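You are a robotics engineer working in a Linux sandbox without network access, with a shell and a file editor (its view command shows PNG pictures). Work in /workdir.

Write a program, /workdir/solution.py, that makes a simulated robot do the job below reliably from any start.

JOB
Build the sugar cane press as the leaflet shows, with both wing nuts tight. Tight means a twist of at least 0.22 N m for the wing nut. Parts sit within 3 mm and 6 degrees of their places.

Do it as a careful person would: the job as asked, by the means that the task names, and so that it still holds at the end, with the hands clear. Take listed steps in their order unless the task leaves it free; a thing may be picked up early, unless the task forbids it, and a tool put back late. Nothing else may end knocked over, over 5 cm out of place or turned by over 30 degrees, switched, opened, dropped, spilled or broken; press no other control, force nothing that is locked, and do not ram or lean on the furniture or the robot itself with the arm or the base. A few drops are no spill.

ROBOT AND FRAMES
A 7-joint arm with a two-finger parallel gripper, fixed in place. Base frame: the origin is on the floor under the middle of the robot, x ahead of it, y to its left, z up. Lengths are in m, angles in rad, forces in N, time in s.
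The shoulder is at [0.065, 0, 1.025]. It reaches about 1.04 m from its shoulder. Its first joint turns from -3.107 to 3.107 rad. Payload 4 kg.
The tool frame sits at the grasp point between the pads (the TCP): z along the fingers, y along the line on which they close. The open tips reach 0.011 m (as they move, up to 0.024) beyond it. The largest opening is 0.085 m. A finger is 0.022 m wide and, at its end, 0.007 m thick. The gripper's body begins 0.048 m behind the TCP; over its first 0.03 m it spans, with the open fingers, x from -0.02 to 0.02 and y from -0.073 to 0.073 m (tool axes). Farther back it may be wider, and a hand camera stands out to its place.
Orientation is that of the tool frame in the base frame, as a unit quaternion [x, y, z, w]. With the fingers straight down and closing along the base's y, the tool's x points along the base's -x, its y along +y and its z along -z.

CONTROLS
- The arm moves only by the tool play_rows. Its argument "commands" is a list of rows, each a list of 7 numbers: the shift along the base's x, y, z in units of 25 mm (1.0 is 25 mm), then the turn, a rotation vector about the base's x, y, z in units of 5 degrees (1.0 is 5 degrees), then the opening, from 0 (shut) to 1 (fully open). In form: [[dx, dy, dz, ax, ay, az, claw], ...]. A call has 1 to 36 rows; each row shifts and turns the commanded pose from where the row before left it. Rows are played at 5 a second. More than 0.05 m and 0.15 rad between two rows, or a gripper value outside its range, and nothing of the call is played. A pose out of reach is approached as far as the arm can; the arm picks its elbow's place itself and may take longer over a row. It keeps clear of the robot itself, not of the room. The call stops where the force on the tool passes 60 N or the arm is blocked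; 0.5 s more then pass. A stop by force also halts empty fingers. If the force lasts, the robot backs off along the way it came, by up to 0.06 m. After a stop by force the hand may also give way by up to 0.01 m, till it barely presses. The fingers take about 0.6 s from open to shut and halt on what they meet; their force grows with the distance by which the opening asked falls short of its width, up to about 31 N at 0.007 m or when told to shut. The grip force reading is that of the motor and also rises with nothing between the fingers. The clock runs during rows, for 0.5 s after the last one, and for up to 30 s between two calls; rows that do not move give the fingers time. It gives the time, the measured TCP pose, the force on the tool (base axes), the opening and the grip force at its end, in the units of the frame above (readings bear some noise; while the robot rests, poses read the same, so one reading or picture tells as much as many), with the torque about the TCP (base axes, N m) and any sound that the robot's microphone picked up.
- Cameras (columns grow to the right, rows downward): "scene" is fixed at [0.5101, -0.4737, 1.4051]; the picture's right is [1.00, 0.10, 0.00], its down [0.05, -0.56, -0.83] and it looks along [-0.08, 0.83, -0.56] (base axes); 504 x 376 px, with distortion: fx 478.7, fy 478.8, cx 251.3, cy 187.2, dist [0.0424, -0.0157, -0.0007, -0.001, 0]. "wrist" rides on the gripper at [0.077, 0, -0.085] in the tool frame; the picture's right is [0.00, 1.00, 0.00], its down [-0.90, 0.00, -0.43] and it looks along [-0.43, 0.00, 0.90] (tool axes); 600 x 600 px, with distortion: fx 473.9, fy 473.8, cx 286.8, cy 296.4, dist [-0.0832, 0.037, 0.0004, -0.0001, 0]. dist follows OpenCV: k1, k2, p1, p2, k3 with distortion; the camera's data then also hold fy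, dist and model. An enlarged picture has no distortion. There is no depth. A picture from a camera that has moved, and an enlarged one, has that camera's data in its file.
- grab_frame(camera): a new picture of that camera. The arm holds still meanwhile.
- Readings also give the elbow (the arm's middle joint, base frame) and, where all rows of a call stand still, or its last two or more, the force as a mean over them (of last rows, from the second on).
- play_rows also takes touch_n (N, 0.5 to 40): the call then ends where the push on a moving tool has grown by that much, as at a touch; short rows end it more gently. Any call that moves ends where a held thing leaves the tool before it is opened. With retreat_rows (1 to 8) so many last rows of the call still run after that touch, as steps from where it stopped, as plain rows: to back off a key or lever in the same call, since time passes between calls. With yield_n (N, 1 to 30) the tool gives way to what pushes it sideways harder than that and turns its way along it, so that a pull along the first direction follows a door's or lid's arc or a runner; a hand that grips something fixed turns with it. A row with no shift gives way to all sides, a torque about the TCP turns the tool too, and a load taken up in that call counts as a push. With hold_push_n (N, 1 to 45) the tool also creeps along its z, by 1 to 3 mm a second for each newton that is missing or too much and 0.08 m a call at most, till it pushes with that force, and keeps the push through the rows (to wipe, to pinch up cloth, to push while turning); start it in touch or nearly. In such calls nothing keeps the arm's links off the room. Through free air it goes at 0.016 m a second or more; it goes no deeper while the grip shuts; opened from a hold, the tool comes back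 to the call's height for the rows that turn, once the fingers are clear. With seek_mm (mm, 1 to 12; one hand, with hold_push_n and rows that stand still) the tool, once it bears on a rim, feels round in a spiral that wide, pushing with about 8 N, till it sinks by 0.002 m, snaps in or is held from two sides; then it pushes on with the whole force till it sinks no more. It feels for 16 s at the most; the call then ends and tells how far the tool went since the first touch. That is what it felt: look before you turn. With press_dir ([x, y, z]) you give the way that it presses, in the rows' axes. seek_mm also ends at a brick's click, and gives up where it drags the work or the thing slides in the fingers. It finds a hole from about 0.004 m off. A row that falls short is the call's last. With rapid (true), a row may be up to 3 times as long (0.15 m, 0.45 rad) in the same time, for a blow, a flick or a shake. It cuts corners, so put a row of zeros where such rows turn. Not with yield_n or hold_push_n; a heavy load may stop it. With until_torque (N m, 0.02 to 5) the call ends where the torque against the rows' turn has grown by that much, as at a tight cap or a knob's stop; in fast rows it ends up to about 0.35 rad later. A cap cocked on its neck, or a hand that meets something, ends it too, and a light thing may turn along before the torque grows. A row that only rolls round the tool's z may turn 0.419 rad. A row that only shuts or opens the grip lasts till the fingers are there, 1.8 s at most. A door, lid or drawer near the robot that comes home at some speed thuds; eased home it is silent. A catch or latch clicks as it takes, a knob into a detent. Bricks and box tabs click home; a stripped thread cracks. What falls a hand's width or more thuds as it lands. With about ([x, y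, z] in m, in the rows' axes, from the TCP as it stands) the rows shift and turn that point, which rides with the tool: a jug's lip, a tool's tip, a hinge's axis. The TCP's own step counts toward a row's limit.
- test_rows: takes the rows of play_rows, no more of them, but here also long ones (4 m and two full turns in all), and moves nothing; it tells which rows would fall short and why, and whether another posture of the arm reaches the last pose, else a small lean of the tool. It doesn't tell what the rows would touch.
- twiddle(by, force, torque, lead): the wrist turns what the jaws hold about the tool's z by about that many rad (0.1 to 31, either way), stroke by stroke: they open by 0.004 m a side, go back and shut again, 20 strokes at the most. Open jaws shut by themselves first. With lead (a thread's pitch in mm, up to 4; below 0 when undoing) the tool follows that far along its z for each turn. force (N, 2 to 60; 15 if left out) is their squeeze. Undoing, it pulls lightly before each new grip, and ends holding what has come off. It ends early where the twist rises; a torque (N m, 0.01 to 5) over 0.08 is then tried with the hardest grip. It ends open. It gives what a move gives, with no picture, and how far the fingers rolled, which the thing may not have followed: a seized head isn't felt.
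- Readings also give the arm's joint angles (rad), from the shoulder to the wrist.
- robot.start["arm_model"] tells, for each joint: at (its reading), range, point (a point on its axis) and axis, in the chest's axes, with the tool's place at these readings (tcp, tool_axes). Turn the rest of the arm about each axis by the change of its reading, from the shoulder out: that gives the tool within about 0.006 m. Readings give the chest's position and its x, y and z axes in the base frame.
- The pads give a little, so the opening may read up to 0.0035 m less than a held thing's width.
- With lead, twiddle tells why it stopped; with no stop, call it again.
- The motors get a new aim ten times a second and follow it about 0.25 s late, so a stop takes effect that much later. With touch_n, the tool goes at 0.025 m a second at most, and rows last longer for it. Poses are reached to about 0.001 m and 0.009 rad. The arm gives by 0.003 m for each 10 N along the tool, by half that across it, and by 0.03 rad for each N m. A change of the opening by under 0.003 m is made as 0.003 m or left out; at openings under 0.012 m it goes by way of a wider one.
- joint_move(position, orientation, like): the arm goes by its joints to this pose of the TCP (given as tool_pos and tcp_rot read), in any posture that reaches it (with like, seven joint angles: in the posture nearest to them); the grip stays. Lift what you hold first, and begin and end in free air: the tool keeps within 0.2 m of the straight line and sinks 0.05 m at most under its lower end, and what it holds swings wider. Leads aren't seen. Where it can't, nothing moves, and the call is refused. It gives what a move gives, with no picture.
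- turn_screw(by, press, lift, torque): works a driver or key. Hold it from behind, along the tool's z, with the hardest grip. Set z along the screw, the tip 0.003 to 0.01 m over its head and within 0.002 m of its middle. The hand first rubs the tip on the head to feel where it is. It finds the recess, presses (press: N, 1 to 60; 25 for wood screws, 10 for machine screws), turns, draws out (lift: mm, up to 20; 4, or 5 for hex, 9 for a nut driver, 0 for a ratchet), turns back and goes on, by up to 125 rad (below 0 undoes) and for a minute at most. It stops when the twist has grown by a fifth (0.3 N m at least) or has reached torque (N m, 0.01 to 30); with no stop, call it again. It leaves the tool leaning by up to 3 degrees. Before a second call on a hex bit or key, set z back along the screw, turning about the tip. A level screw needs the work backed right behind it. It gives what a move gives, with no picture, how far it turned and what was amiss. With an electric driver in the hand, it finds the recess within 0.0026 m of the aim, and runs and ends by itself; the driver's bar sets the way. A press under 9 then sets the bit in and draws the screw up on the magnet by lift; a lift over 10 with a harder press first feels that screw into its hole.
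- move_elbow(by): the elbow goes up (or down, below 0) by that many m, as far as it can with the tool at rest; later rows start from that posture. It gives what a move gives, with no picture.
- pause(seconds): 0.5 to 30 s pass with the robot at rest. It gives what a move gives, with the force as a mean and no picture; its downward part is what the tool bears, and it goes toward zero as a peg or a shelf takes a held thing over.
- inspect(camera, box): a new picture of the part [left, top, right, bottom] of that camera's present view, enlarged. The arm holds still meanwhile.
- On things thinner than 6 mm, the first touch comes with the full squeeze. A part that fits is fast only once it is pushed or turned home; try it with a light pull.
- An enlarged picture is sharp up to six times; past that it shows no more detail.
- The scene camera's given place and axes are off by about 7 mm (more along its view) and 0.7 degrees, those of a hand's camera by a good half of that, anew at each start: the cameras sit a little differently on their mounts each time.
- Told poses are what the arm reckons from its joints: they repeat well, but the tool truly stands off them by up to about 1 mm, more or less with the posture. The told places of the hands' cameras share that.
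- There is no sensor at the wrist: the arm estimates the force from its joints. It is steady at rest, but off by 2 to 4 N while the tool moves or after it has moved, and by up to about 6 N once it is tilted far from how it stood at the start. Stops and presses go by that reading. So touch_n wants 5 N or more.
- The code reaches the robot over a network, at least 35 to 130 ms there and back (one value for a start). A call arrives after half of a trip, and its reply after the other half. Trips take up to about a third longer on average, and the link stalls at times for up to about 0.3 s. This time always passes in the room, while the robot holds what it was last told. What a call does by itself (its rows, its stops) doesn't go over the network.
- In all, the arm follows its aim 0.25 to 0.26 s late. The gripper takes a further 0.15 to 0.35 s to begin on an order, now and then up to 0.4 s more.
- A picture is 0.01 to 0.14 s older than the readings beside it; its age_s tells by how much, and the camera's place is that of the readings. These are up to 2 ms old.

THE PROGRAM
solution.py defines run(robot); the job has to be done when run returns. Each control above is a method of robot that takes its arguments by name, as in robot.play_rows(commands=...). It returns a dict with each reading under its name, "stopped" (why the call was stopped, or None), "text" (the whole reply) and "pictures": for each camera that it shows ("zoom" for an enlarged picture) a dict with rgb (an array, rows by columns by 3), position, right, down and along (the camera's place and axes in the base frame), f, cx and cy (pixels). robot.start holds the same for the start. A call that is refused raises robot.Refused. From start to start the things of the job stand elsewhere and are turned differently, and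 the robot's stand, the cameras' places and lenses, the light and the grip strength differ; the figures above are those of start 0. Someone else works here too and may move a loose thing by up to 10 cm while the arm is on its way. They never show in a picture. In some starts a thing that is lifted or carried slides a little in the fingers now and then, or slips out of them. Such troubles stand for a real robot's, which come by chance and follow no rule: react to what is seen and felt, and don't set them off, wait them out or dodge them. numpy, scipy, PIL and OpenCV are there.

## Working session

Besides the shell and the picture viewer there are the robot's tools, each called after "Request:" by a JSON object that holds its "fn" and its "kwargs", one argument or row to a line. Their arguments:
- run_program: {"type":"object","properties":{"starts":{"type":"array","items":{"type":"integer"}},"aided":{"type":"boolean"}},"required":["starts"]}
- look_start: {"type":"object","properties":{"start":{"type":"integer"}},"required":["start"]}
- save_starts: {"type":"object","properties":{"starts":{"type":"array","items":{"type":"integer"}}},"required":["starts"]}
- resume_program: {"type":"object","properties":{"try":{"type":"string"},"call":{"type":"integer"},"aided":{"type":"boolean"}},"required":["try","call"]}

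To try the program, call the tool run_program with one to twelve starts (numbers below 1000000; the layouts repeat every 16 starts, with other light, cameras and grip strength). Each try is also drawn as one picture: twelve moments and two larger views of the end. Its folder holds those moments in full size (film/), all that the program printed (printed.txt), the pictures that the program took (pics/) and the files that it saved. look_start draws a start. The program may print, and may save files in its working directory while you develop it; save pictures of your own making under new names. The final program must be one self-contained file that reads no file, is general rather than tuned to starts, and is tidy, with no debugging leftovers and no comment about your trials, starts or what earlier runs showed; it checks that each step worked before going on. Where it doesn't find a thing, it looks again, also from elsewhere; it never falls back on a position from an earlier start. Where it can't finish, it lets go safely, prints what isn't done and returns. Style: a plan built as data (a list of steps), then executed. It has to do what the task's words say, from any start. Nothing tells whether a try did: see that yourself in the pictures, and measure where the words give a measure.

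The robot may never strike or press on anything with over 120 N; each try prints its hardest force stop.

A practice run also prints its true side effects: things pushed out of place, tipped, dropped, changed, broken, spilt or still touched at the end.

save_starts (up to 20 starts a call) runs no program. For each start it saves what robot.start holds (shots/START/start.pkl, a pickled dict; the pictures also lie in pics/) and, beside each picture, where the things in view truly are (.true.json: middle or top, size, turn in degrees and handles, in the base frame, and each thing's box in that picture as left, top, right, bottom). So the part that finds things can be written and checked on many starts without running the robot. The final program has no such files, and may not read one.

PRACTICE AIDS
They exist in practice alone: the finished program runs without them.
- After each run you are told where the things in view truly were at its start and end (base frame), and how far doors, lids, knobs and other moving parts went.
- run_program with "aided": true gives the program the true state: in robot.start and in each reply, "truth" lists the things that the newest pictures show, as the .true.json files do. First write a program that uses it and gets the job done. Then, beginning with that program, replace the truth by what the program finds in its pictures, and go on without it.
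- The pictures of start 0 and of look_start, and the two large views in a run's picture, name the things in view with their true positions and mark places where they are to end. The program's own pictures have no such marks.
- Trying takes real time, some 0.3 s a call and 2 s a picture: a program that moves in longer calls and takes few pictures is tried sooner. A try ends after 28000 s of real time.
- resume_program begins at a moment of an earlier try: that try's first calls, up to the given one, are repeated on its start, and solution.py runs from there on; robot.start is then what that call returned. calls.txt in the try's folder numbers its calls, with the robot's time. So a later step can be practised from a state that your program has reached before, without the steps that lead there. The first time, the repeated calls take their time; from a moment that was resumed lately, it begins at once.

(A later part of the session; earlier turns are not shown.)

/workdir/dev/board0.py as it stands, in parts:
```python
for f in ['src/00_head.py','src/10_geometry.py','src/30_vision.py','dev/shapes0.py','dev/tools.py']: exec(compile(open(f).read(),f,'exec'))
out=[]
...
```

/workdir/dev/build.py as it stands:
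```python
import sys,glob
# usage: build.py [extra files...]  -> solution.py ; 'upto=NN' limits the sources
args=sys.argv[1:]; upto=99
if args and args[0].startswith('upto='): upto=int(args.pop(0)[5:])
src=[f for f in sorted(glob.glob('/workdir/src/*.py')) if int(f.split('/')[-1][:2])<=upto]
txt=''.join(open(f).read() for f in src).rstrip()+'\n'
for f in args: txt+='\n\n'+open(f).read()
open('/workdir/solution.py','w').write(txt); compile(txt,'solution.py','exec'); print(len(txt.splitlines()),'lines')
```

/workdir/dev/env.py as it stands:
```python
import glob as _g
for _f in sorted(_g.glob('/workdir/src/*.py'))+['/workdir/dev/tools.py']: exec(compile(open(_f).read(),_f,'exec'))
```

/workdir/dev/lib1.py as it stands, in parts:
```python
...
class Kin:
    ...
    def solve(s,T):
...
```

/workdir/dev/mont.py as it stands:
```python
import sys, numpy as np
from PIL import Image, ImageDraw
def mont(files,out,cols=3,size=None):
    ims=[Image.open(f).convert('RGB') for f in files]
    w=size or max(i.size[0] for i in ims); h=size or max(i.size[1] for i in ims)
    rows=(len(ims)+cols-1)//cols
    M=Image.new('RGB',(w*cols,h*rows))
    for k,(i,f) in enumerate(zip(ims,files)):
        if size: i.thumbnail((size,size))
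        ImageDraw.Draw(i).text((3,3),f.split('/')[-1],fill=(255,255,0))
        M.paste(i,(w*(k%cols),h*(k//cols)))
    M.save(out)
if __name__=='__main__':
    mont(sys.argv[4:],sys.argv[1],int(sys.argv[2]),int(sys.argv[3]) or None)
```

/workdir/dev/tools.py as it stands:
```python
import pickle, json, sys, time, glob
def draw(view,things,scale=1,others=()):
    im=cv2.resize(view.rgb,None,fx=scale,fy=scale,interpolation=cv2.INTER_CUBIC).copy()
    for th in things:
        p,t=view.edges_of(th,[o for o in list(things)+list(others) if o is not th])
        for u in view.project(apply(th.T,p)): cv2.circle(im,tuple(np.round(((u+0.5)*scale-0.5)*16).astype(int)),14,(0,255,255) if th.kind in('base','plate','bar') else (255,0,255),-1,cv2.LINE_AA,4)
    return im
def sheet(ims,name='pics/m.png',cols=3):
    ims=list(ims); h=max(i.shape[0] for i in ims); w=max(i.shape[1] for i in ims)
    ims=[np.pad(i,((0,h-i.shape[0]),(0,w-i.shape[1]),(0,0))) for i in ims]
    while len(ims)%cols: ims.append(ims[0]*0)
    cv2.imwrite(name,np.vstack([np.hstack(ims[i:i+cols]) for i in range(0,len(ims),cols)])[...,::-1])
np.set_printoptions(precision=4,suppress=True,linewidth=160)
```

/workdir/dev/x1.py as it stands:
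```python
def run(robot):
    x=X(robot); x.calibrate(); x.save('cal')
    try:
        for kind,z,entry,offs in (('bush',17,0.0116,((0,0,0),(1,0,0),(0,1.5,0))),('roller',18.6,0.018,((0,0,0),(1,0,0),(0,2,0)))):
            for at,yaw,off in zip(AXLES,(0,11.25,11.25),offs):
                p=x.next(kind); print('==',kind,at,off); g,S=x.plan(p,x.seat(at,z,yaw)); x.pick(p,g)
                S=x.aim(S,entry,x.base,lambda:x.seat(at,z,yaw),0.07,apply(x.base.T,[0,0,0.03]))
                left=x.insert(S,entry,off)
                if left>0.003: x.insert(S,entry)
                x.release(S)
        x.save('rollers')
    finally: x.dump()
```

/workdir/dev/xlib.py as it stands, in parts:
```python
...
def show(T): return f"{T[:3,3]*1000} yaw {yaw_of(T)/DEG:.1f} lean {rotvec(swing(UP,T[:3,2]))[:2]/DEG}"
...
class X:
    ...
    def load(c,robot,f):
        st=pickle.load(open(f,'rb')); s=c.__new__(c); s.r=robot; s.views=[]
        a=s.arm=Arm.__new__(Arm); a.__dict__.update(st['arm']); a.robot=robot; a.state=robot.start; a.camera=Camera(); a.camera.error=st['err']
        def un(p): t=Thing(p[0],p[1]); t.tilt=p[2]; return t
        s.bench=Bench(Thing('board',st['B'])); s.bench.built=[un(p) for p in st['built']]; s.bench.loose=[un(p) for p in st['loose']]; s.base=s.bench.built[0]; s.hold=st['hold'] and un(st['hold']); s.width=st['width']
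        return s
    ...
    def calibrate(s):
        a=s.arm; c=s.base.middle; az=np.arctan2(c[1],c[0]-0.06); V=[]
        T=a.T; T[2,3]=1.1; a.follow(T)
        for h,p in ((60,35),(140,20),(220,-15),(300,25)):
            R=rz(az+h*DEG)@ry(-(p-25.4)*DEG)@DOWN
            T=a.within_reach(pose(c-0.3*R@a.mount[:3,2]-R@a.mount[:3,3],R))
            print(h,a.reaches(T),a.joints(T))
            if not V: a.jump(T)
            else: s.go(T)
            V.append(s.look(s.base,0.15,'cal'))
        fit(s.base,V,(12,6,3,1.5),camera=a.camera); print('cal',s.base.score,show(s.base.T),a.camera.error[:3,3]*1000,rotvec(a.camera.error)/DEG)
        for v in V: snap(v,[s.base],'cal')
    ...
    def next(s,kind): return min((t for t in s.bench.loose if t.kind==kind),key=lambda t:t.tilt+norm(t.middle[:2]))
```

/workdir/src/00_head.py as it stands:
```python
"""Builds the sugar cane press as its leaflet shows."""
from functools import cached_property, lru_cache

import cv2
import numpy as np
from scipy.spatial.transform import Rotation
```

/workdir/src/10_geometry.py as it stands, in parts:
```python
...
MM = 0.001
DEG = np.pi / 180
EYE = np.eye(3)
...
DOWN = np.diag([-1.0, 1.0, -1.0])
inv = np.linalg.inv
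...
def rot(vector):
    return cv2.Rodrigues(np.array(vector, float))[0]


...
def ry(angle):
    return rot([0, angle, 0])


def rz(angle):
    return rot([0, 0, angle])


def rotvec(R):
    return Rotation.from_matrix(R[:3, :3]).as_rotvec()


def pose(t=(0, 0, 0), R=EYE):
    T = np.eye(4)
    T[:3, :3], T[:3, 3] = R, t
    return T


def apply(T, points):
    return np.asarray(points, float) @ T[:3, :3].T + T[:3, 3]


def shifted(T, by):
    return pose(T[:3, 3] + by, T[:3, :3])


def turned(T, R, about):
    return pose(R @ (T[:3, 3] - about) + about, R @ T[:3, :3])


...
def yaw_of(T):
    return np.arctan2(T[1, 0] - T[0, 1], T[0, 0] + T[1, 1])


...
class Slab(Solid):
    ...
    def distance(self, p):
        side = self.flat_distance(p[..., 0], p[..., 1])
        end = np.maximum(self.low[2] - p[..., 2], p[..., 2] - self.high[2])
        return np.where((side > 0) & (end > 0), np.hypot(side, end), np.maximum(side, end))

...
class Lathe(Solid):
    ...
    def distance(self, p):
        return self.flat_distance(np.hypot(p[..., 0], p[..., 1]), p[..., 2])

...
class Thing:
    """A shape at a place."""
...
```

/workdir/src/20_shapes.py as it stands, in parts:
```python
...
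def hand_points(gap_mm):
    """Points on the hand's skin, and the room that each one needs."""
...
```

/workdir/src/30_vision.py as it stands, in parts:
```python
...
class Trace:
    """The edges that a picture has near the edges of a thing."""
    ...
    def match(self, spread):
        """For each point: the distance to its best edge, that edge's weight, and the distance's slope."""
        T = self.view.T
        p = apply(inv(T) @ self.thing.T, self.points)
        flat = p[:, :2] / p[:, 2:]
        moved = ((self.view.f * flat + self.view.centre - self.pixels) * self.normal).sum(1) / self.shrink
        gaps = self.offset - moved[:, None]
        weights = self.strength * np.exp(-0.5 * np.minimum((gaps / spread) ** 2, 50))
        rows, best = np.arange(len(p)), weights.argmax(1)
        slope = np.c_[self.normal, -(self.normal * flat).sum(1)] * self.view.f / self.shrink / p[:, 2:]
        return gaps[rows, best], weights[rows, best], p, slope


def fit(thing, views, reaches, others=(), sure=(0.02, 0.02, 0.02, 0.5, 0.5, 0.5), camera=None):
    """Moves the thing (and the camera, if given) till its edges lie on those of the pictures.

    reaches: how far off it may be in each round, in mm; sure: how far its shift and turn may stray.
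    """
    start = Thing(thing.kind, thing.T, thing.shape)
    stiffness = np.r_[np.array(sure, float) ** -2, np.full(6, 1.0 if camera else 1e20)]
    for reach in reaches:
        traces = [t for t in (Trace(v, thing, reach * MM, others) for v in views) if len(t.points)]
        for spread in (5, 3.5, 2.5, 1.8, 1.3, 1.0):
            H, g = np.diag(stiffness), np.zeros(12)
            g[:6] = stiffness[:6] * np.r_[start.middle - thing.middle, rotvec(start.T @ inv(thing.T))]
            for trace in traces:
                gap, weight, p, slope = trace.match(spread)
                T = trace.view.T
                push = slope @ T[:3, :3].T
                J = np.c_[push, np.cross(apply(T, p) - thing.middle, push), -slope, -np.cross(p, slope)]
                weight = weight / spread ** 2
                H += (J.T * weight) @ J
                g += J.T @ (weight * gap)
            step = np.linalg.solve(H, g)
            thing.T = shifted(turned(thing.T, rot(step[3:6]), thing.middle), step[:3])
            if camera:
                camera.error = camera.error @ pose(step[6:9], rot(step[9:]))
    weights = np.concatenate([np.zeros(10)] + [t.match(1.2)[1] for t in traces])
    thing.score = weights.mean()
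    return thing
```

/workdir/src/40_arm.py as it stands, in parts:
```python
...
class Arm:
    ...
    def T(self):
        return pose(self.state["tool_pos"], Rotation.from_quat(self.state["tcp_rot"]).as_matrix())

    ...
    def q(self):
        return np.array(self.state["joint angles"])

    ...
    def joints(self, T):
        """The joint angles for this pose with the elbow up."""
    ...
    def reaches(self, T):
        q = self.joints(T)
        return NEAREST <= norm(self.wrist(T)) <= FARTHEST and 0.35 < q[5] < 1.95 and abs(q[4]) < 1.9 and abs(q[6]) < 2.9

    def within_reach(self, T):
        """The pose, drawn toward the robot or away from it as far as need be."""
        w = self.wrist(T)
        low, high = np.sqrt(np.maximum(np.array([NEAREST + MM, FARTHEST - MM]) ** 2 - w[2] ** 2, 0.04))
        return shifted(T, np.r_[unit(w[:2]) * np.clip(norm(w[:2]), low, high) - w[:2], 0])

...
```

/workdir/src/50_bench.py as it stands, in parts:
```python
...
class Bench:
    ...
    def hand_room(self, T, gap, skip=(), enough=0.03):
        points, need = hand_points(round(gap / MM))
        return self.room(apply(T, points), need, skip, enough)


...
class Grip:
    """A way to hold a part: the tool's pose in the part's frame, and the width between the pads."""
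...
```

Request:
{"fn": "run_program", "kwargs": {
  "starts": [6],
  "aided": true
}}

```text
start 6: the program crashed; ended at 14 s after 9 calls; force stops 0; side effects: none; picture: runs/010_start6/film.png
truly, at the start (base frame, m): red press base middle [0.486, -0.034, 0.817], turned -89.0 degrees; brass bush middle [0.285, 0.183, 0.762], turned -143.0 degrees; brass bush middle [0.294, 0.237, 0.762], turned 82.0 degrees; fluted roller middle [0.485, 0.255, 0.816], turned 171.0 degrees; iron gear middle [0.377, -0.225, 0.758], turned -142.0 degrees; brass bush middle [0.398, 0.346, 0.762], turned 57.0 degrees; brass bush middle [0.488, 0.353, 0.762], turned -4.0 degrees; fluted roller middle [0.567, 0.389, 0.816], turned -23.0 degrees; iron gear middle [0.277, -0.257, 0.756], turned -135.0 degrees; brass bush middle [0.542, 0.3, 0.762], turned 156.0 degrees; brass bush middle [0.613, 0.246, 0.762], turned -46.0 degrees; fluted roller middle [0.562, 0.151, 0.816], turned 128.0 degrees; iron gear middle [0.43, -0.406, 0.758], turned -104.0 degrees; red top plate middle [0.568, -0.303, 0.766], turned -89.0 degrees; turning bar middle [0.336, -0.036, 0.787], turned -89.0 degrees; wing nut middle [0.597, -0.045, 0.76], turned -144.0 degrees
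truly, at the end (base frame, m): red press base middle [0.486, -0.034, 0.817], turned -89.0 degrees; brass bush middle [0.285, 0.183, 0.762], turned -143.0 degrees; brass bush middle [0.294, 0.237, 0.762], turned 82.0 degrees; fluted roller middle [0.485, 0.255, 0.816], turned 171.0 degrees; iron gear middle [0.377, -0.225, 0.758], turned -142.0 degrees; brass bush middle [0.398, 0.346, 0.762], turned 57.0 degrees; brass bush middle [0.488, 0.353, 0.762], turned -4.0 degrees; fluted roller middle [0.567, 0.389, 0.816], turned -23.0 degrees; iron gear middle [0.277, -0.257, 0.756], turned -135.0 degrees; brass bush middle [0.542, 0.3, 0.762], turned 156.0 degrees; brass bush middle [0.613, 0.246, 0.762], turned -46.0 degrees; fluted roller middle [0.562, 0.151, 0.816], turned 128.0 degrees; iron gear middle [0.43, -0.406, 0.758], turned -104.0 degrees; red top plate middle [0.568, -0.303, 0.766], turned -89.0 degrees; turning bar middle [0.336, -0.036, 0.787], turned -89.0 degrees; wing nut middle [0.597, -0.045, 0.76], turned -144.0 degrees
60 True [-0.39  0.23  0.    1.79 -0.18  1.1  -1.7 ]
140 True [-0.09  0.33  0.    1.58  0.07  1.16 -0.72]
220 True [-0.78  0.11  0.    2.2  -0.92  0.94  2.01]
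300 True [ 0.02  0.27  0.    1.68 -0.01  1.2   1.99]
cal 0.6451939273035526 [495.58 -34.03 756.73] yaw -87.1 lean [-0.44 -0.33] [-2.08 -2.27  4.16] [-0.36  1.08 -2.46]
SAVED cal t 14.4
== bush (0, 15.55) (0, 0, 0)
NO PLAN 0
Traceback (most recent call last):
  File "solution.py", line 799, in run
    p=x.next(kind); print('==',kind,at,off); g,S=x.plan(p,x.seat(at,z,yaw)); x.pick(p,g)
                                             ^^^
TypeError: cannot unpack non-iterable NoneType object
```

```bash
cd /workdir && python3 dev/mont.py pics/m.png 4 0 runs/010_start6/v00*.jpg && python3 - <<'E'
exec(open('dev/env.py').read()); exec(open('dev/xlib.py').read())
class R: start=pickle.load(open('shots/6/start.pkl','rb'))
R.start['truth']=json.load(open('shots/6/pics/000_scene.true.json'))['things']
x=X(R); p=x.next('bush'); print(p.T)
g=Grip(0.0156,0.03,0.003,1.0,0); T=p.T@g.T; print(T,x.arm.reaches(T),x.arm.joints(T),x.bench.hand_room(T,0.04))
pts,need=hand_points(40)
for t in x.bench.things: print(t.kind,(t.distance(apply(T,pts))-need).min()*1000)
E
```

```text
[[-0.8   0.6   0.    0.29]
 [-0.6  -0.8  -0.    0.18]
 [-0.    0.    1.    0.75]
 [ 0.    0.    0.    1.  ]]
[[-0.07  1.    0.    0.29]
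 [ 1.    0.07  0.    0.18]
 [ 0.    0.   -1.    0.79]
 [ 0.    0.    0.    1.  ]] False [ 0.68  0.48  0.    2.35 -0.    0.31  0.96] 0.0026806361728449906
board 13.800000000000034
holders 9.155020480588771
base 120.51941582426431
bush 5.180636172844991
bush 27.795570983467176
roller 111.75083560670532
gear 349.2842891995856
bush 137.3037166232401
bush 185.16298029794225
roller 252.36173523643595
gear 369.02819974894345
bush 196.0460872662954
bush 246.33013385332464
roller 178.33781228544842
gear 530.9904128029519
plate 418.7026183794328
bar 68.36197952311633
nut 313.55174913691695
```

View /workdir/pics/m.png

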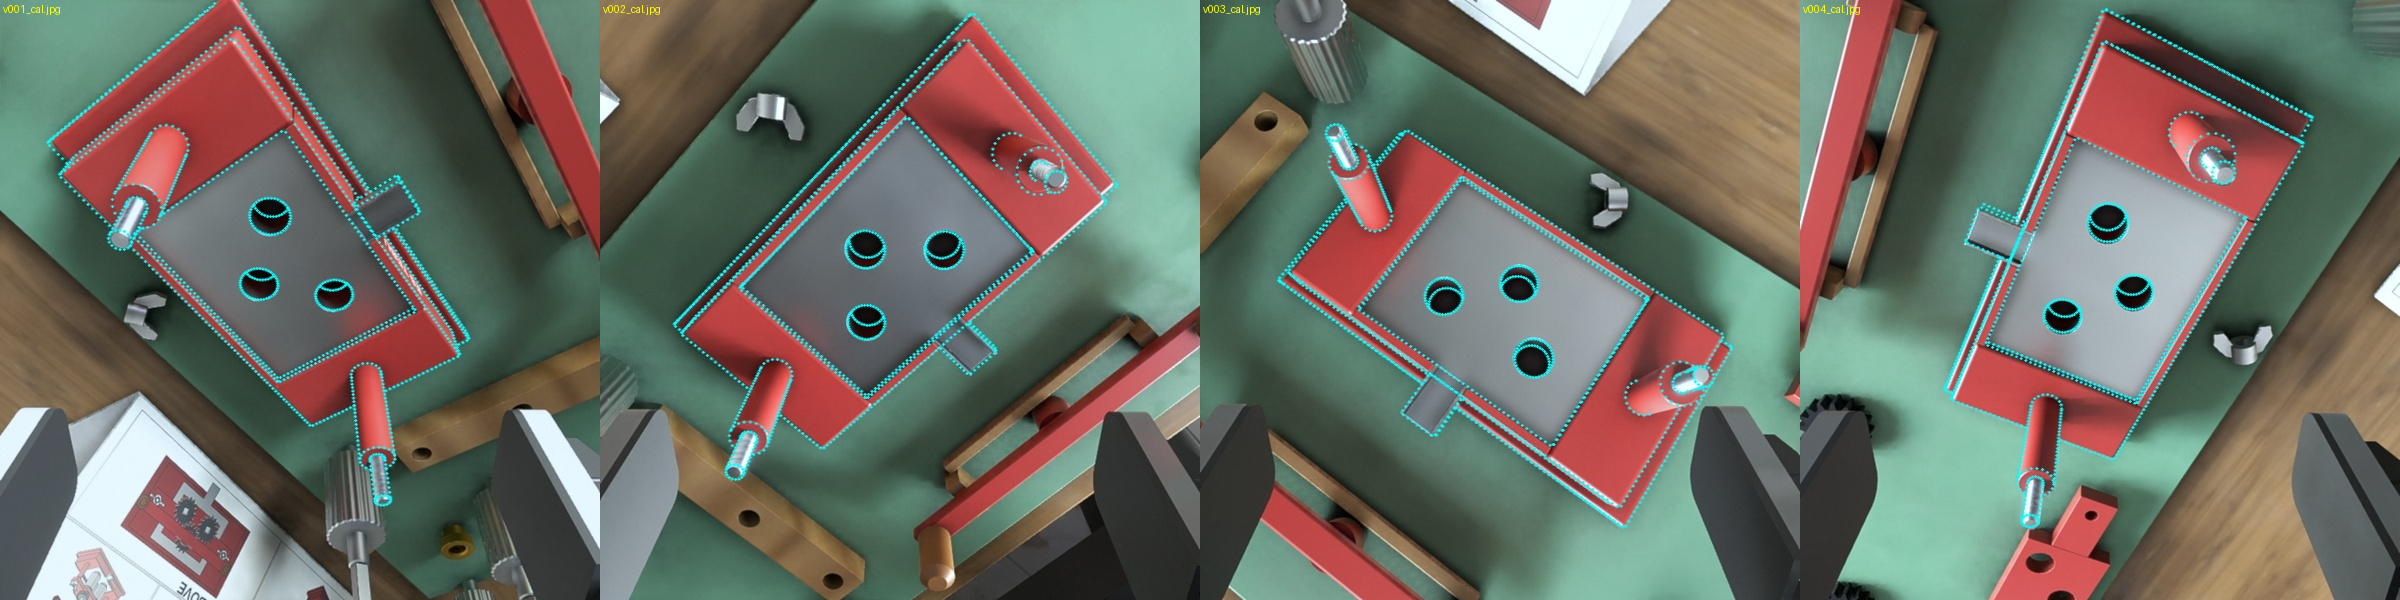

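```bash
cd /workdir && python3 - <<'E'
s=open('src/40_arm.py').read()
s=s.replace("0.35 < q[5] < 1.95","0.24 < q[5] < 1.95")
open('src/40_arm.py','w').write(s)
s=open('src/00_head.py').read()
s=s.replace("from scipy.spatial","from scipy.optimize import least_squares\nfrom scipy.spatial")
open('src/00_head.py','w').write(s)
s=open('src/30_vision.py').read()
a=s.index("def fit(")
s=s[:a]+'''def fit(thing, views, reaches, others=(), sure=(0.02, 0.02, 0.02, 0.5, 0.5, 0.5)):
    """Moves the thing till its edges lie on those of the pictures, and scores the match from 0 to 1.

    reaches: how far off it may be in each round, in mm; sure: how far its shift and turn may stray.
    """
    start = Thing(thing.kind, thing.T, thing.shape)
    stiffness = np.array(sure, float) ** -2
    for reach in reaches:
        traces = [t for t in (Trace(v, thing, reach * MM, others) for v in views) if len(t.points)]
        for spread in (5, 3.5, 2.5, 1.8, 1.3, 1.0):
            H, g = np.diag(stiffness), stiffness * np.r_[start.middle - thing.middle, rotvec(start.T @ inv(thing.T))]
            for trace in traces:
                gap, weight, push = trace.match(spread)
                J = np.c_[push, np.cross(apply(thing.T, trace.points) - thing.middle, push)]
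                H += (J.T * weight) @ J / spread ** 2
                g += J.T @ (weight * gap) / spread ** 2
            step = np.linalg.solve(H, g)
            thing.T = shifted(turned(thing.T, rot(step[3:]), thing.middle), step[:3])
    thing.score = np.concatenate([np.zeros(10)] + [t.match(1.2)[1] for t in traces]).mean()
    return thing


def calibrate(camera, thing, views):
    """Finds the camera's true seat from pictures of one level thing, and puts the thing where they agree."""
    marks = apply(pose(thing.shape.middle), thing.shape.radius / 2 * np.r_[EYE[:2], -EYE[:2]])
    seen = [(v.told, inv(v.T) @ fit(Thing(thing.kind, thing.T), [v], (14, 7, 3, 1.5)).T) for v in views]
    level = pose(thing.T[:3, 3], rz(yaw_of(thing.T)))

    def poses(x):
        return pose(x[:3], rot(x[3:6])), level @ pose(x[6:9], rz(x[9]))

    def misfit(x):
        error, T = poses(x)
        gaps = [(apply(told @ error @ own, marks) - apply(T, marks)).ravel() / (1 * MM) for told, own in seen]
        return np.concatenate(gaps + [x[:3] / (5 * MM), x[3:6] / (0.3 * DEG)])

    camera.error, thing.T = poses(least_squares(misfit, np.zeros(10), loss="soft_l1", x_scale=0.01).x)


'''
s=s.replace("        return gaps[rows, best], weights[rows, best], p, slope\n","        return gaps[rows, best], weights[rows, best], slope @ T[:3, :3].T\n")
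open('src/30_vision.py','w').write(s)
s=open('dev/xlib.py').read()
s=s.replace('''        for h,p in ((60,35),(140,20),(220,-15),(300,25)):
            R=rz(az+h*DEG)@ry(-(p-25.4)*DEG)@DOWN
            T=a.within_reach(pose(c-0.3*R@a.mount[:3,2]-R@a.mount[:3,3],R))''','''        for h,p,sd in ((50,45,0.06),(110,15,-0.06),(180,-10,0.06),(250,15,0.06),(310,45,-0.06)):
            R=rz(az+h*DEG)@ry(-(p-25.4)*DEG)@DOWN
            T=a.within_reach(pose(c-0.32*R@a.mount[:3,2]-R@a.mount[:3,3]+sd*R[:,1],R))''')
s=s.replace("fit(s.base,V,(12,6,3,1.5),camera=a.camera); print('cal',s.base.score,","calibrate(a.camera,s.base,V); print([show(inv(s.base.T)@fit(Thing('base',s.base.T),[v],(3,1.5)).T) for v in V]); print('cal',")
open('dev/xlib.py','w').write(s)
E
python3 dev/build.py dev/xlib.py dev/x1.py
```

```text
816 lines
```

Request:
{"fn": "run_program", "kwargs": {
  "starts": [6],
  "aided": true
}}

```text
start 6: the program ran to its end; ended at 171 s after 116 calls; force stops 4, the hardest at 80 N; side effects: tebu bar on the floor; picture: runs/011_start6/film.png
truly, at the start (base frame, m): red press base middle [0.486, -0.034, 0.817], turned -89.0 degrees; brass bush middle [0.285, 0.183, 0.762], turned -143.0 degrees; brass bush middle [0.294, 0.237, 0.762], turned 82.0 degrees; fluted roller middle [0.485, 0.255, 0.816], turned 171.0 degrees; iron gear middle [0.377, -0.225, 0.758], turned -142.0 degrees; brass bush middle [0.398, 0.346, 0.762], turned 57.0 degrees; brass bush middle [0.488, 0.353, 0.762], turned -4.0 degrees; fluted roller middle [0.567, 0.389, 0.816], turned -23.0 degrees; iron gear middle [0.277, -0.257, 0.756], turned -135.0 degrees; brass bush middle [0.542, 0.3, 0.762], turned 156.0 degrees; brass bush middle [0.613, 0.246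, 0.762], turned -46.0 degrees; fluted roller middle [0.562, 0.151, 0.816], turned 128.0 degrees; iron gear middle [0.43, -0.406, 0.758], turned -104.0 degrees; red top plate middle [0.568, -0.303, 0.766], turned -89.0 degrees; turning bar middle [0.336, -0.036, 0.787], turned -89.0 degrees; wing nut middle [0.597, -0.045, 0.76], turned -144.0 degrees
truly, at the end (base frame, m): red press base middle [0.486, -0.034, 0.817], turned -89.0 degrees; brass bush middle [0.48, -0.003, 0.784], turned 115.0 degrees; fluted roller middle [0.511, -0.033, 0.84], turned 79.0 degrees; iron gear middle [0.377, -0.225, 0.758], turned -142.0 degrees; brass bush middle [0.481, -0.065, 0.784], turned 37.0 degrees; brass bush middle [0.488, 0.353, 0.762], turned -4.0 degrees; fluted roller middle [0.372, -0.07, 0.773], turned -92.0 degrees; iron gear middle [0.276, -0.257, 0.755], turned -136.0 degrees; brass bush middle [0.542, 0.301, 0.762], turned 156.0 degrees; brass bush middle [0.613, 0.246, 0.762], turned -46.0 degrees; fluted roller middle [0.378, 0.011, 0.772], turned 144.0 degrees; iron gear middle [0.43, -0.406, 0.758], turned -104.0 degrees; red top plate middle [0.569, -0.303, 0.766], turned -89.0 degrees; turning bar middle [0.23, -0.013, 0.05], turned -54.0 degrees; wing nut middle [0.595, -0.046, 0.76], turned -144.0 degrees; wing nut middle [0.37, -0.46, 0.76], turned -119.0 degrees
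.61]
  [137.4] open: z 904.0 F [0.5 0.9 0. ] M [0.03 0.07 0.02] gap 14.8 gf 0.1 q3 -0.06 q7 -1.45 stop=None 
  [138.7] away: z 954.8 F [ 2.   0.9 -0.3] M [-0.04  0.32 -0.1 ] gap 14.8 gf 0.2 q3 -0.06 q7 -1.41 stop=None 
 CHECK roller 0.13 [ 1.95  4.66 13.77] yaw 0.2 lean [ 4.56 -0.09]
== roller (31.11, -15.55) (0, 2, 0)
 look roller 0.54 [ 0.75 -0.46 -0.76] yaw 1.7 lean [-0.11  0.09]
 look roller 0.53 [ 0.73 -0.18 -0.85] yaw 1.6 lean [-0.    0.11]
  [147.2] down: z 884.7 F [4.5 1.3 0.1] M [-0.14  0.58  0.02] gap 18.8 gf 0.0 q3 -0.60 q7 0.30 stop=None 
  err [-0.18 -0.28  0.75] yaw -0.2 lean [-0.07 -0.25]
  [148.4] grip: z 884.7 F [4.6 1.1 0.2] M [-0.14  0.56  0.01] gap 9.6 gf 34.0 q3 -0.60 q7 0.30 stop=None 
  [149.3] lift: z 914.4 F [ 1.4  1.9 -3.9] M [-0.14  0.24 -0.01] gap 9.6 gf 34.0 q3 -0.60 q7 0.31 stop=None 
  [157.4] travel: z 1008.6 F [2.  1.1 1.3] M [-0.04  0.53 -0.01] gap 9.2 gf 33.5 q3 -0.13 q7 -1.32 stop=stopped in row 35: the force on the tool passed its limit at 60 N (the readings are from after the stop); the commanded pose is now the measured one 
 inhand 0.39 shift in tool [ 1.78 -0.31 -7.84] turn [ 0.47 -2.57  0.76]
 target 0.60 [-0.27  0.45 -0.  ] yaw -0.1 lean [-0. -0.]
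  above [ 5.42 -6.78 56.72]
  [163.8] above: z 958.4 F [-5.7 -5.9 57.1] M [-0.16  0.41  0.03] gap 9.6 gf 33.7 q3 -0.08 q7 -1.29 stop=None 
  [164.8] lowered: z 959.2 F [0.1 2.2 1. ] M [-0.27  0.34 -0.08] gap 9.2 gf 34.1 q3 -0.07 q7 -1.29 stop=stopped in row 3: the force on the tool passed its limit at 64 N (the readings are from after the stop); the commanded pose is now the measured one 
  left [ 6.32 -6.68 57.52]
  above [ 6.42 -6.18 57.12]
  [166.7] above: z 958.8 F [ 1.4  0.4 -0.8] M [-0.07  0.59  0.02] gap 9.2 gf 34.0 q3 -0.06 q7 -1.29 stop=stopped in row 3: the force on the tool passed its limit at 62 N (the readings are from after the stop); the commanded pose is now the measured one 
  [168.0] lowered: z 958.8 F [ 2.1  0.9 -3.3] M [-0.11  0.46  0.03] gap 9.2 gf 33.5 q3 -0.06 q7 -1.28 stop=stopped in row 4: the force on the tool changed by as much as was asked; the commanded pose now lies on the row's line, as far along as the tool got 
  left [ 5.62 -6.28 57.12]
  [169.5] open: z 958.7 F [ 2.9  1.1 -1.2] M [-0.15  0.48  0.03] gap 15.2 gf 0.1 q3 -0.06 q7 -1.29 stop=None 
  [170.7] away: z 1009.0 F [3.  0.9 0.5] M [-0.01  0.42 -0.01] gap 15.2 gf 0.1 q3 -0.06 q7 -1.27 stop=None 
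 CHECK roller 0.13 [ 2.23 -5.79 10.06] yaw 3.8 lean [-6.46  0.26]
SAVED rollers t 170.7
```

```bash
cd /workdir && cut -c1-230 runs/011_start6/printed.txt | head -105
```

```text
50 True [-0.61  0.01  0.    2.11 -0.4   1.01 -1.52]
110 True [ 0.03  0.42  0.    1.39  0.18  1.29 -1.38]
180 True [-0.4  -0.16  0.    2.29 -0.43  0.45  0.65]
250 True [-0.19  0.41  0.    1.4  -0.18  1.29  1.38]
310 True [0.45 0.   0.   2.11 0.4  1.01 1.53]
['[ 0.46 -1.14  0.13] yaw -0.1 lean [-0.48 -0.33]', '[ 0.55  0.92 -0.63] yaw -0.0 lean [ 0.54 -0.06]', '[-0.36 -0.42 -0.04] yaw 0.1 lean [-0.26 -0.07]', '[-0.01  0.16 -0.34] yaw -0.0 lean [ 0.29 -0.07]', '[-0.12 -0.17  1.59] yaw 0
cal [495.23 -34.06 757.51] yaw -89.6 lean [0. 0.] [ 3.19 -1.16  3.06] [-0.16  0.07 -0.13]
SAVED cal t 18.5
== bush (0, 15.55) (0, 0, 0)
 look bush 0.14 [ 2.61  0.42 -6.86] yaw 17.0 lean [-0.43  0.67]
 look bush 0.71 [0.32 0.52 0.12] yaw 20.8 lean [-0.11 -1.07]
  [26.3] down: z 789.2 F [ 2.4  0.8 -1.9] M [0.   0.34 0.13] gap 40.4 gf 0.0 q3 -0.31 q7 -0.10 stop=None 
  err [-0.33  0.15 -0.58] yaw 0.3 lean [0.02 0.06]
  [27.5] grip: z 789.2 F [ 2.4  0.5 -2. ] M [0.03 0.36 0.12] gap 29.6 gf 34.0 q3 -0.31 q7 -0.10 stop=None 
  [28.5] lift: z 819.6 F [ 3.   0.4 -0.7] M [ 0.14  0.53 -0.04] gap 29.6 gf 34.5 q3 -0.40 q7 -0.04 stop=None 
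 inhand 0.60 shift in tool [-0.4   0.59 -0.5 ] turn [-0.72  1.93 -3.54]
 target 0.64 [ 0.02 -0.51  0.  ] yaw 0.1 lean [ 0. -0.]
  above [ 0.34  0.06 13.73]
  [37.0] above: z 824.6 F [ 2.9  0.4 -0.5] M [0.1  0.53 0.01] gap 29.6 gf 33.5 q3 0.02 q7 -1.15 stop=None 
  [39.4] lowered: z 811.4 F [2.6 1.1 2.4] M [ 0.08  0.45 -0.02] gap 29.6 gf 33.8 q3 0.01 q7 -1.14 stop=stopped in row 8: the force on the tool changed by as much as was asked; the commanded pose now lies on the row's line, as far 
  left [-0.06 -0.04  0.53]
  [40.6] open: z 811.3 F [2.9 0.9 1.9] M [0.07 0.44 0.01] gap 36.4 gf 0.1 q3 0.01 q7 -1.14 stop=None 
  [41.8] away: z 861.6 F [4.1 1.5 0.1] M [-0.19  0.62  0.17] gap 36.4 gf 0.0 q3 0.02 q7 -1.15 stop=None 
 CHECK bush 0.17 [-6.71 -0.38 13.43] yaw -28.3 lean [-3.76 -1.36]
== bush (-31.11, -15.55) (1, 0, 0)
 look bush 0.62 [-0.63  0.21 -0.26] yaw -10.5 lean [0.56 1.07]
 look bush 0.73 [-0.4   0.1   0.28] yaw -6.1 lean [0.54 0.89]
  [50.5] down: z 788.8 F [2.  0.9 1.3] M [0.03 0.21 0.  ] gap 40.4 gf 0.0 q3 -0.36 q7 -0.43 stop=None 
  err [-0.34  0.11 -0.02] yaw -0.1 lean [ 0.01 -0.24]
  [51.7] grip: z 789.0 F [2.4 1.3 0.4] M [-0.07  0.31  0.03] gap 30.0 gf 33.8 q3 -0.36 q7 -0.43 stop=None 
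  [52.9] lift: z 818.7 F [ 2.5  2.7 -0.6] M [-0.21  0.32 -0.11] gap 29.6 gf 33.6 q3 -0.43 q7 -0.37 stop=None 
 inhand 0.63 shift in tool [ 0.38  0.54 -0.64] turn [ 1.21  1.64 -1.25]
 target 0.55 [-0.41  1.53  0.  ] yaw -0.1 lean [ 0. -0.]
  above [-0.4   0.17 12.71]
  [58.4] above: z 823.1 F [ 2.1 -0.2  0. ] M [0.16 0.26 0.01] gap 29.2 gf 33.8 q3 -0.49 q7 0.78 stop=None 
  [59.8] lowered: z 821.6 F [0.6 1.3 1.1] M [0.02 0.51 0.07] gap 29.2 gf 34.3 q3 -0.48 q7 0.78 stop=stopped in row 4: the force on the tool changed by as much as was asked; the commanded pose now lies on the row's line, as far alo
  left [-0.7   0.17 11.21]
  above [-0.3   0.37 13.01]
  [61.9] above: z 823.4 F [ 1.6  1.2 -0.4] M [-0.11  0.24  0.02] gap 29.2 gf 33.4 q3 -0.49 q7 0.79 stop=None 
  [64.4] lowered: z 811.1 F [2.2 1.1 1.1] M [-0.19  0.22 -0.04] gap 29.2 gf 33.8 q3 -0.47 q7 0.76 stop=stopped in row 8: the force on the tool changed by as much as was asked; the commanded pose now lies on the row's line, as far 
  left [-0.1  -0.03  0.71]
  [65.6] open: z 811.2 F [2.3 1.1 0.8] M [-0.18  0.23 -0.03] gap 36.4 gf 0.1 q3 -0.47 q7 0.76 stop=None 
  [66.9] away: z 861.6 F [ 2.1  0.  -2.1] M [0.08 0.17 0.01] gap 36.4 gf 0.0 q3 -0.53 q7 0.83 stop=None 
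 CHECK bush 0.31 [ 8.2  -4.99 18.31] yaw 20.3 lean [-0.6  -0.89]
== bush (31.11, -15.55) (0, 1.5, 0)
 look bush 0.62 [-0.67  0.02 -0.39] yaw 9.0 lean [0.3 1. ]
 look bush 0.06 [-0.96  0.33 -1.58] yaw 36.9 lean [0.17 0.61]
  [74.3] down: z 787.1 F [1.9 2.2 0. ] M [-0.27  0.3   0.07] gap 40.4 gf 0.0 q3 -0.56 q7 0.11 stop=None 
  err [ 0.46 -0.09 -0.19] yaw -0.3 lean [-0.18  0.08]
  [75.5] grip: z 787.4 F [ 1.6  2.  -0.3] M [-0.25  0.36  0.04] gap 29.6 gf 34.1 q3 -0.56 q7 0.11 stop=None 
  [76.8] lift: z 818.0 F [ 3.2  1.4 -0.3] M [-0.08  0.4  -0.01] gap 29.6 gf 33.4 q3 -0.59 q7 0.14 stop=None 
 inhand 0.63 shift in tool [ 1.35 -0.12 -2.64] turn [-0.21  1.13 -2.81]
 target 0.50 [ 0.41 -0.15  0.  ] yaw -0.1 lean [ 0. -0.]
  above [-0.53 -0.09 13.72]
  [83.0] above: z 822.4 F [ 0.2  0.9 -1.1] M [ 0.01  0.19 -0.02] gap 29.6 gf 34.2 q3 -0.50 q7 0.72 stop=None 
  [85.2] lowered: z 810.0 F [0.5 1.8 6.2] M [-0.25  0.4   0.15] gap 29.6 gf 33.8 q3 -0.48 q7 0.71 stop=None 
  left [ 0.07 -0.19  1.32]
  [86.8] open: z 810.0 F [ 2.2  2.  -0.8] M [-0.28  0.35  0.16] gap 36.4 gf 0.1 q3 -0.48 q7 0.71 stop=None 
  [87.9] away: z 856.9 F [ 2.7  0.9 -1. ] M [-0.01  0.53 -0.04] gap 36.4 gf 0.1 q3 -0.53 q7 0.76 stop=None 
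 CHECK bush 0.11 [ 5.81 -1.69 12.49] yaw -22.5 lean [1.49 3.2 ]
== roller (0, 15.55) (0, 0, 0)
 look roller 0.49 [ 0.63  0.17 -0.62] yaw 1.2 lean [-0.04 -0.22]
 look roller 0.52 [0.35 0.23 0.25] yaw 1.1 lean [-0.03 -0.18]
  [94.7] down: z 886.6 F [ 1.8  1.  -0.2] M [-0.02  0.28  0.12] gap 19.6 gf 0.0 q3 -0.36 q7 -0.88 stop=None 
  err [-1.18 -0.14 -0.05] yaw -0.3 lean [-0.03  0.18]
  [95.8] grip: z 886.7 F [1.8 0.6 0.3] M [-0.02  0.28  0.12] gap 9.6 gf 33.8 q3 -0.36 q7 -0.88 stop=None 
  [96.8] lift: z 916.8 F [ 1.3  2.5 -4.8] M [-0.14  0.21  0.06] gap 9.6 gf 34.0 q3 -0.37 q7 -0.86 stop=None 
 inhand 0.53 shift in tool [1.4  1.   2.53] turn [ 0.18  0.94 -1.69]
 target 0.49 [ 0.27 -1.06 -0.  ] yaw -0.0 lean [-0. -0.]
  above [ 0.01 -0.59 19.79]
  [103.9] above: z 932.9 F [ 2.5  0.9 -2.3] M [-0.04  0.27  0.12] gap 9.2 gf 33.7 q3 -0.02 q7 -1.50 stop=None 
  [107.0] lowered: z 916.2 F [ 1.9  0.9 -3.4] M [0.04 0.23 0.04] gap 9.2 gf 33.6 q3 -0.01 q7 -1.51 stop=stopped in row 11: the force on the tool changed by as much as was asked; the commanded pose now lies on the row's line, as fa
  left [1.31 0.71 3.09]
  above [ 0.91  0.71 19.49]
  [108.9] above: z 932.6 F [ 2.4  0.8 -3.4] M [-0.05  0.32  0.1 ] gap 9.2 gf 33.9 q3 -0.01 q7 -1.50 stop=None 
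  [111.9] lowered: z 916.3 F [ 1.3  1.3 -1.9] M [-0.05  0.33  0.  ] gap 9.2 gf 34.0 q3 -0.01 q7 -1.50 stop=stopped in row 11: the force on the tool changed by as much as was asked; the commanded pose now lies on the row's line, as
  left [ 0.01 -0.69  3.19]
  [113.3] open: z 916.4 F [1.8 1.4 0.5] M [-0.08  0.3   0.  ] gap 14.8 gf 0.0 q3 -0.01 q7 -1.50 stop=None 
  [114.6] away: z 966.2 F [ 3.  -0.4  0. ] M [ 0.01  0.43 -0.02] gap 14.8 gf 0.0 q3 0.00 q7 -1.50 stop=None 
 CHECK roller 0.49 [-0.16 -0.62  1.41] yaw -0.1 lean [-0.17 -0.34]
== roller (-31.11, -15.55) (1, 0, 0)
 look roller 0.49 [-0.6   1.07 -1.3 ] yaw 0.3 lean [0.43 0.12]
 look roller 0.52 [-0.48  0.89 -0.28] yaw 0.4 lean [0.45 0.02]
  [122.6] down: z 886.5 F [1.1 2.2 0.5] M [-0.25  0.26  0.07] gap 18.8 gf 0.0 q3 -0.50 q7 0.09 stop=None 
  err [-0.41  0.5  -0.48] yaw -0.2 lean [-0.09  0.05]
  [123.8] grip: z 886.6 F [1.3 2.9 0.6] M [-0.32  0.33  0.02] gap 9.2 gf 34.0 q3 -0.50 q7 0.09 stop=None 
  [124.7] lift: z 915.8 F [ 1.7  0.5 -5.4] M [0.08 0.28 0.03] gap 9.2 gf 33.9 q3 -0.51 q7 0.10 stop=None 
 inhand 0.29 shift in tool [-4.63  1.04 -5.32] turn [-0.72 -8.15  9.62]
 target 0.51 [ 0.14 -0.03 -0.  ] yaw 0.2 lean [-0. -0.]
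  above [-0.31 -0.35 20.19]
  [133.3] above: z 925.8 F [ 2.3 -0.4  0.7] M [ 0.22  0.36 -0.09] gap 0.0 gf 26.4 q3 -0.07 q7 -1.44 stop=None 
  [136.2] lowered: z 904.0 F [0.6 0.9 0.1] M [0.01 0.08 0.02] gap 0.0 gf 26.5 q3 -0.06 q7 -1.45 stop=None 
  left [ 0.39 -0.05 -1.61]
  [137.4] open: z 904.0 F [0.5 0.9 0. ] M [0.03 0.07 0.02] gap 14.8 gf 0.1 q3 -0.06 q7 -1.45 stop=None 
  [138.7] away: z 954.8 F [ 2.   0.9 -0.3] M [-0.04  0.32 -0.1 ] gap 14.8 gf 0.2 q3 -0.06 q7 -1.41 stop=None 
 CHECK roller 0.13 [ 1.95  4.66 13.77] yaw 0.2 lean [ 4.56 -0.09]
== roller (31.11, -15.55) (0, 2, 0)
 look roller 0.54 [ 0.75 -0.46 -0.76] yaw 1.7 lean [-0.11  0.09]
 look roller 0.53 [ 0.73 -0.18 -0.85] yaw 1.6 lean [-0.    0.11]
  [147.2] down: z 884.7 F [4.5 1.3 0.1] M [-0.14  0.58  0.02] gap 18.8 gf 0.0 q3 -0.60 q7 0.30 stop=None 
  err [-0.18 -0.28  0.75] yaw -0.2 lean [-0.07 -0.25]
  [148.4] grip: z 884.7 F [4.6 1.1 0.2] M [-0.14  0.56  0.01] gap 9.6 gf 34.0 q3 -0.60 q7 0.30 stop=None 
  [149.3] lift: z 914.4 F [ 1.4  1.9 -3.9] M [-0.14  0.24 -0.01] gap 9.6 gf 34.0 q3 -0.60 q7 0.31 stop=None 
  [157.4] travel: z 1008.6 F [2.  1.1 1.3] M [-0.04  0.53 -0.01] gap 9.2 gf 33.5 q3 -0.13 q7 -1.32 stop=stopped in row 35: the force on the tool passed its limit at 60 N (the readings are from after the stop); the commanded pose i
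 inhand 0.39 shift in tool [ 1.78 -0.31 -7.84] turn [ 0.47 -2.57  0.76]
```

```bash
cd /workdir && ls runs/011_start6/; python3 dev/mont.py pics/m.png 5 400 $(ls runs/011_start6/v0*.jpg | sed -n '6,25p')
```

```text
cal.pkl
calls.txt
film
film.png
pics
printed.txt
rollers.pkl
solution.py
v001_cal.jpg
v002_cal.jpg
v003_cal.jpg
v004_cal.jpg
v005_cal.jpg
v006_pick.jpg
v007_hand.jpg
v008_aim.jpg
v009_check.jpg
v010_pick.jpg
v011_hand.jpg
v012_aim.jpg
v013_check.jpg
v014_pick.jpg
v015_hand.jpg
v016_aim.jpg
v017_check.jpg
v018_pick.jpg
v019_hand.jpg
v020_aim.jpg
v021_check.jpg
v022_pick.jpg
v023_hand.jpg
v024_aim.jpg
v025_check.jpg
v026_pick.jpg
v027_hand.jpg
v028_aim.jpg
v029_check.jpg
views.pkl
```

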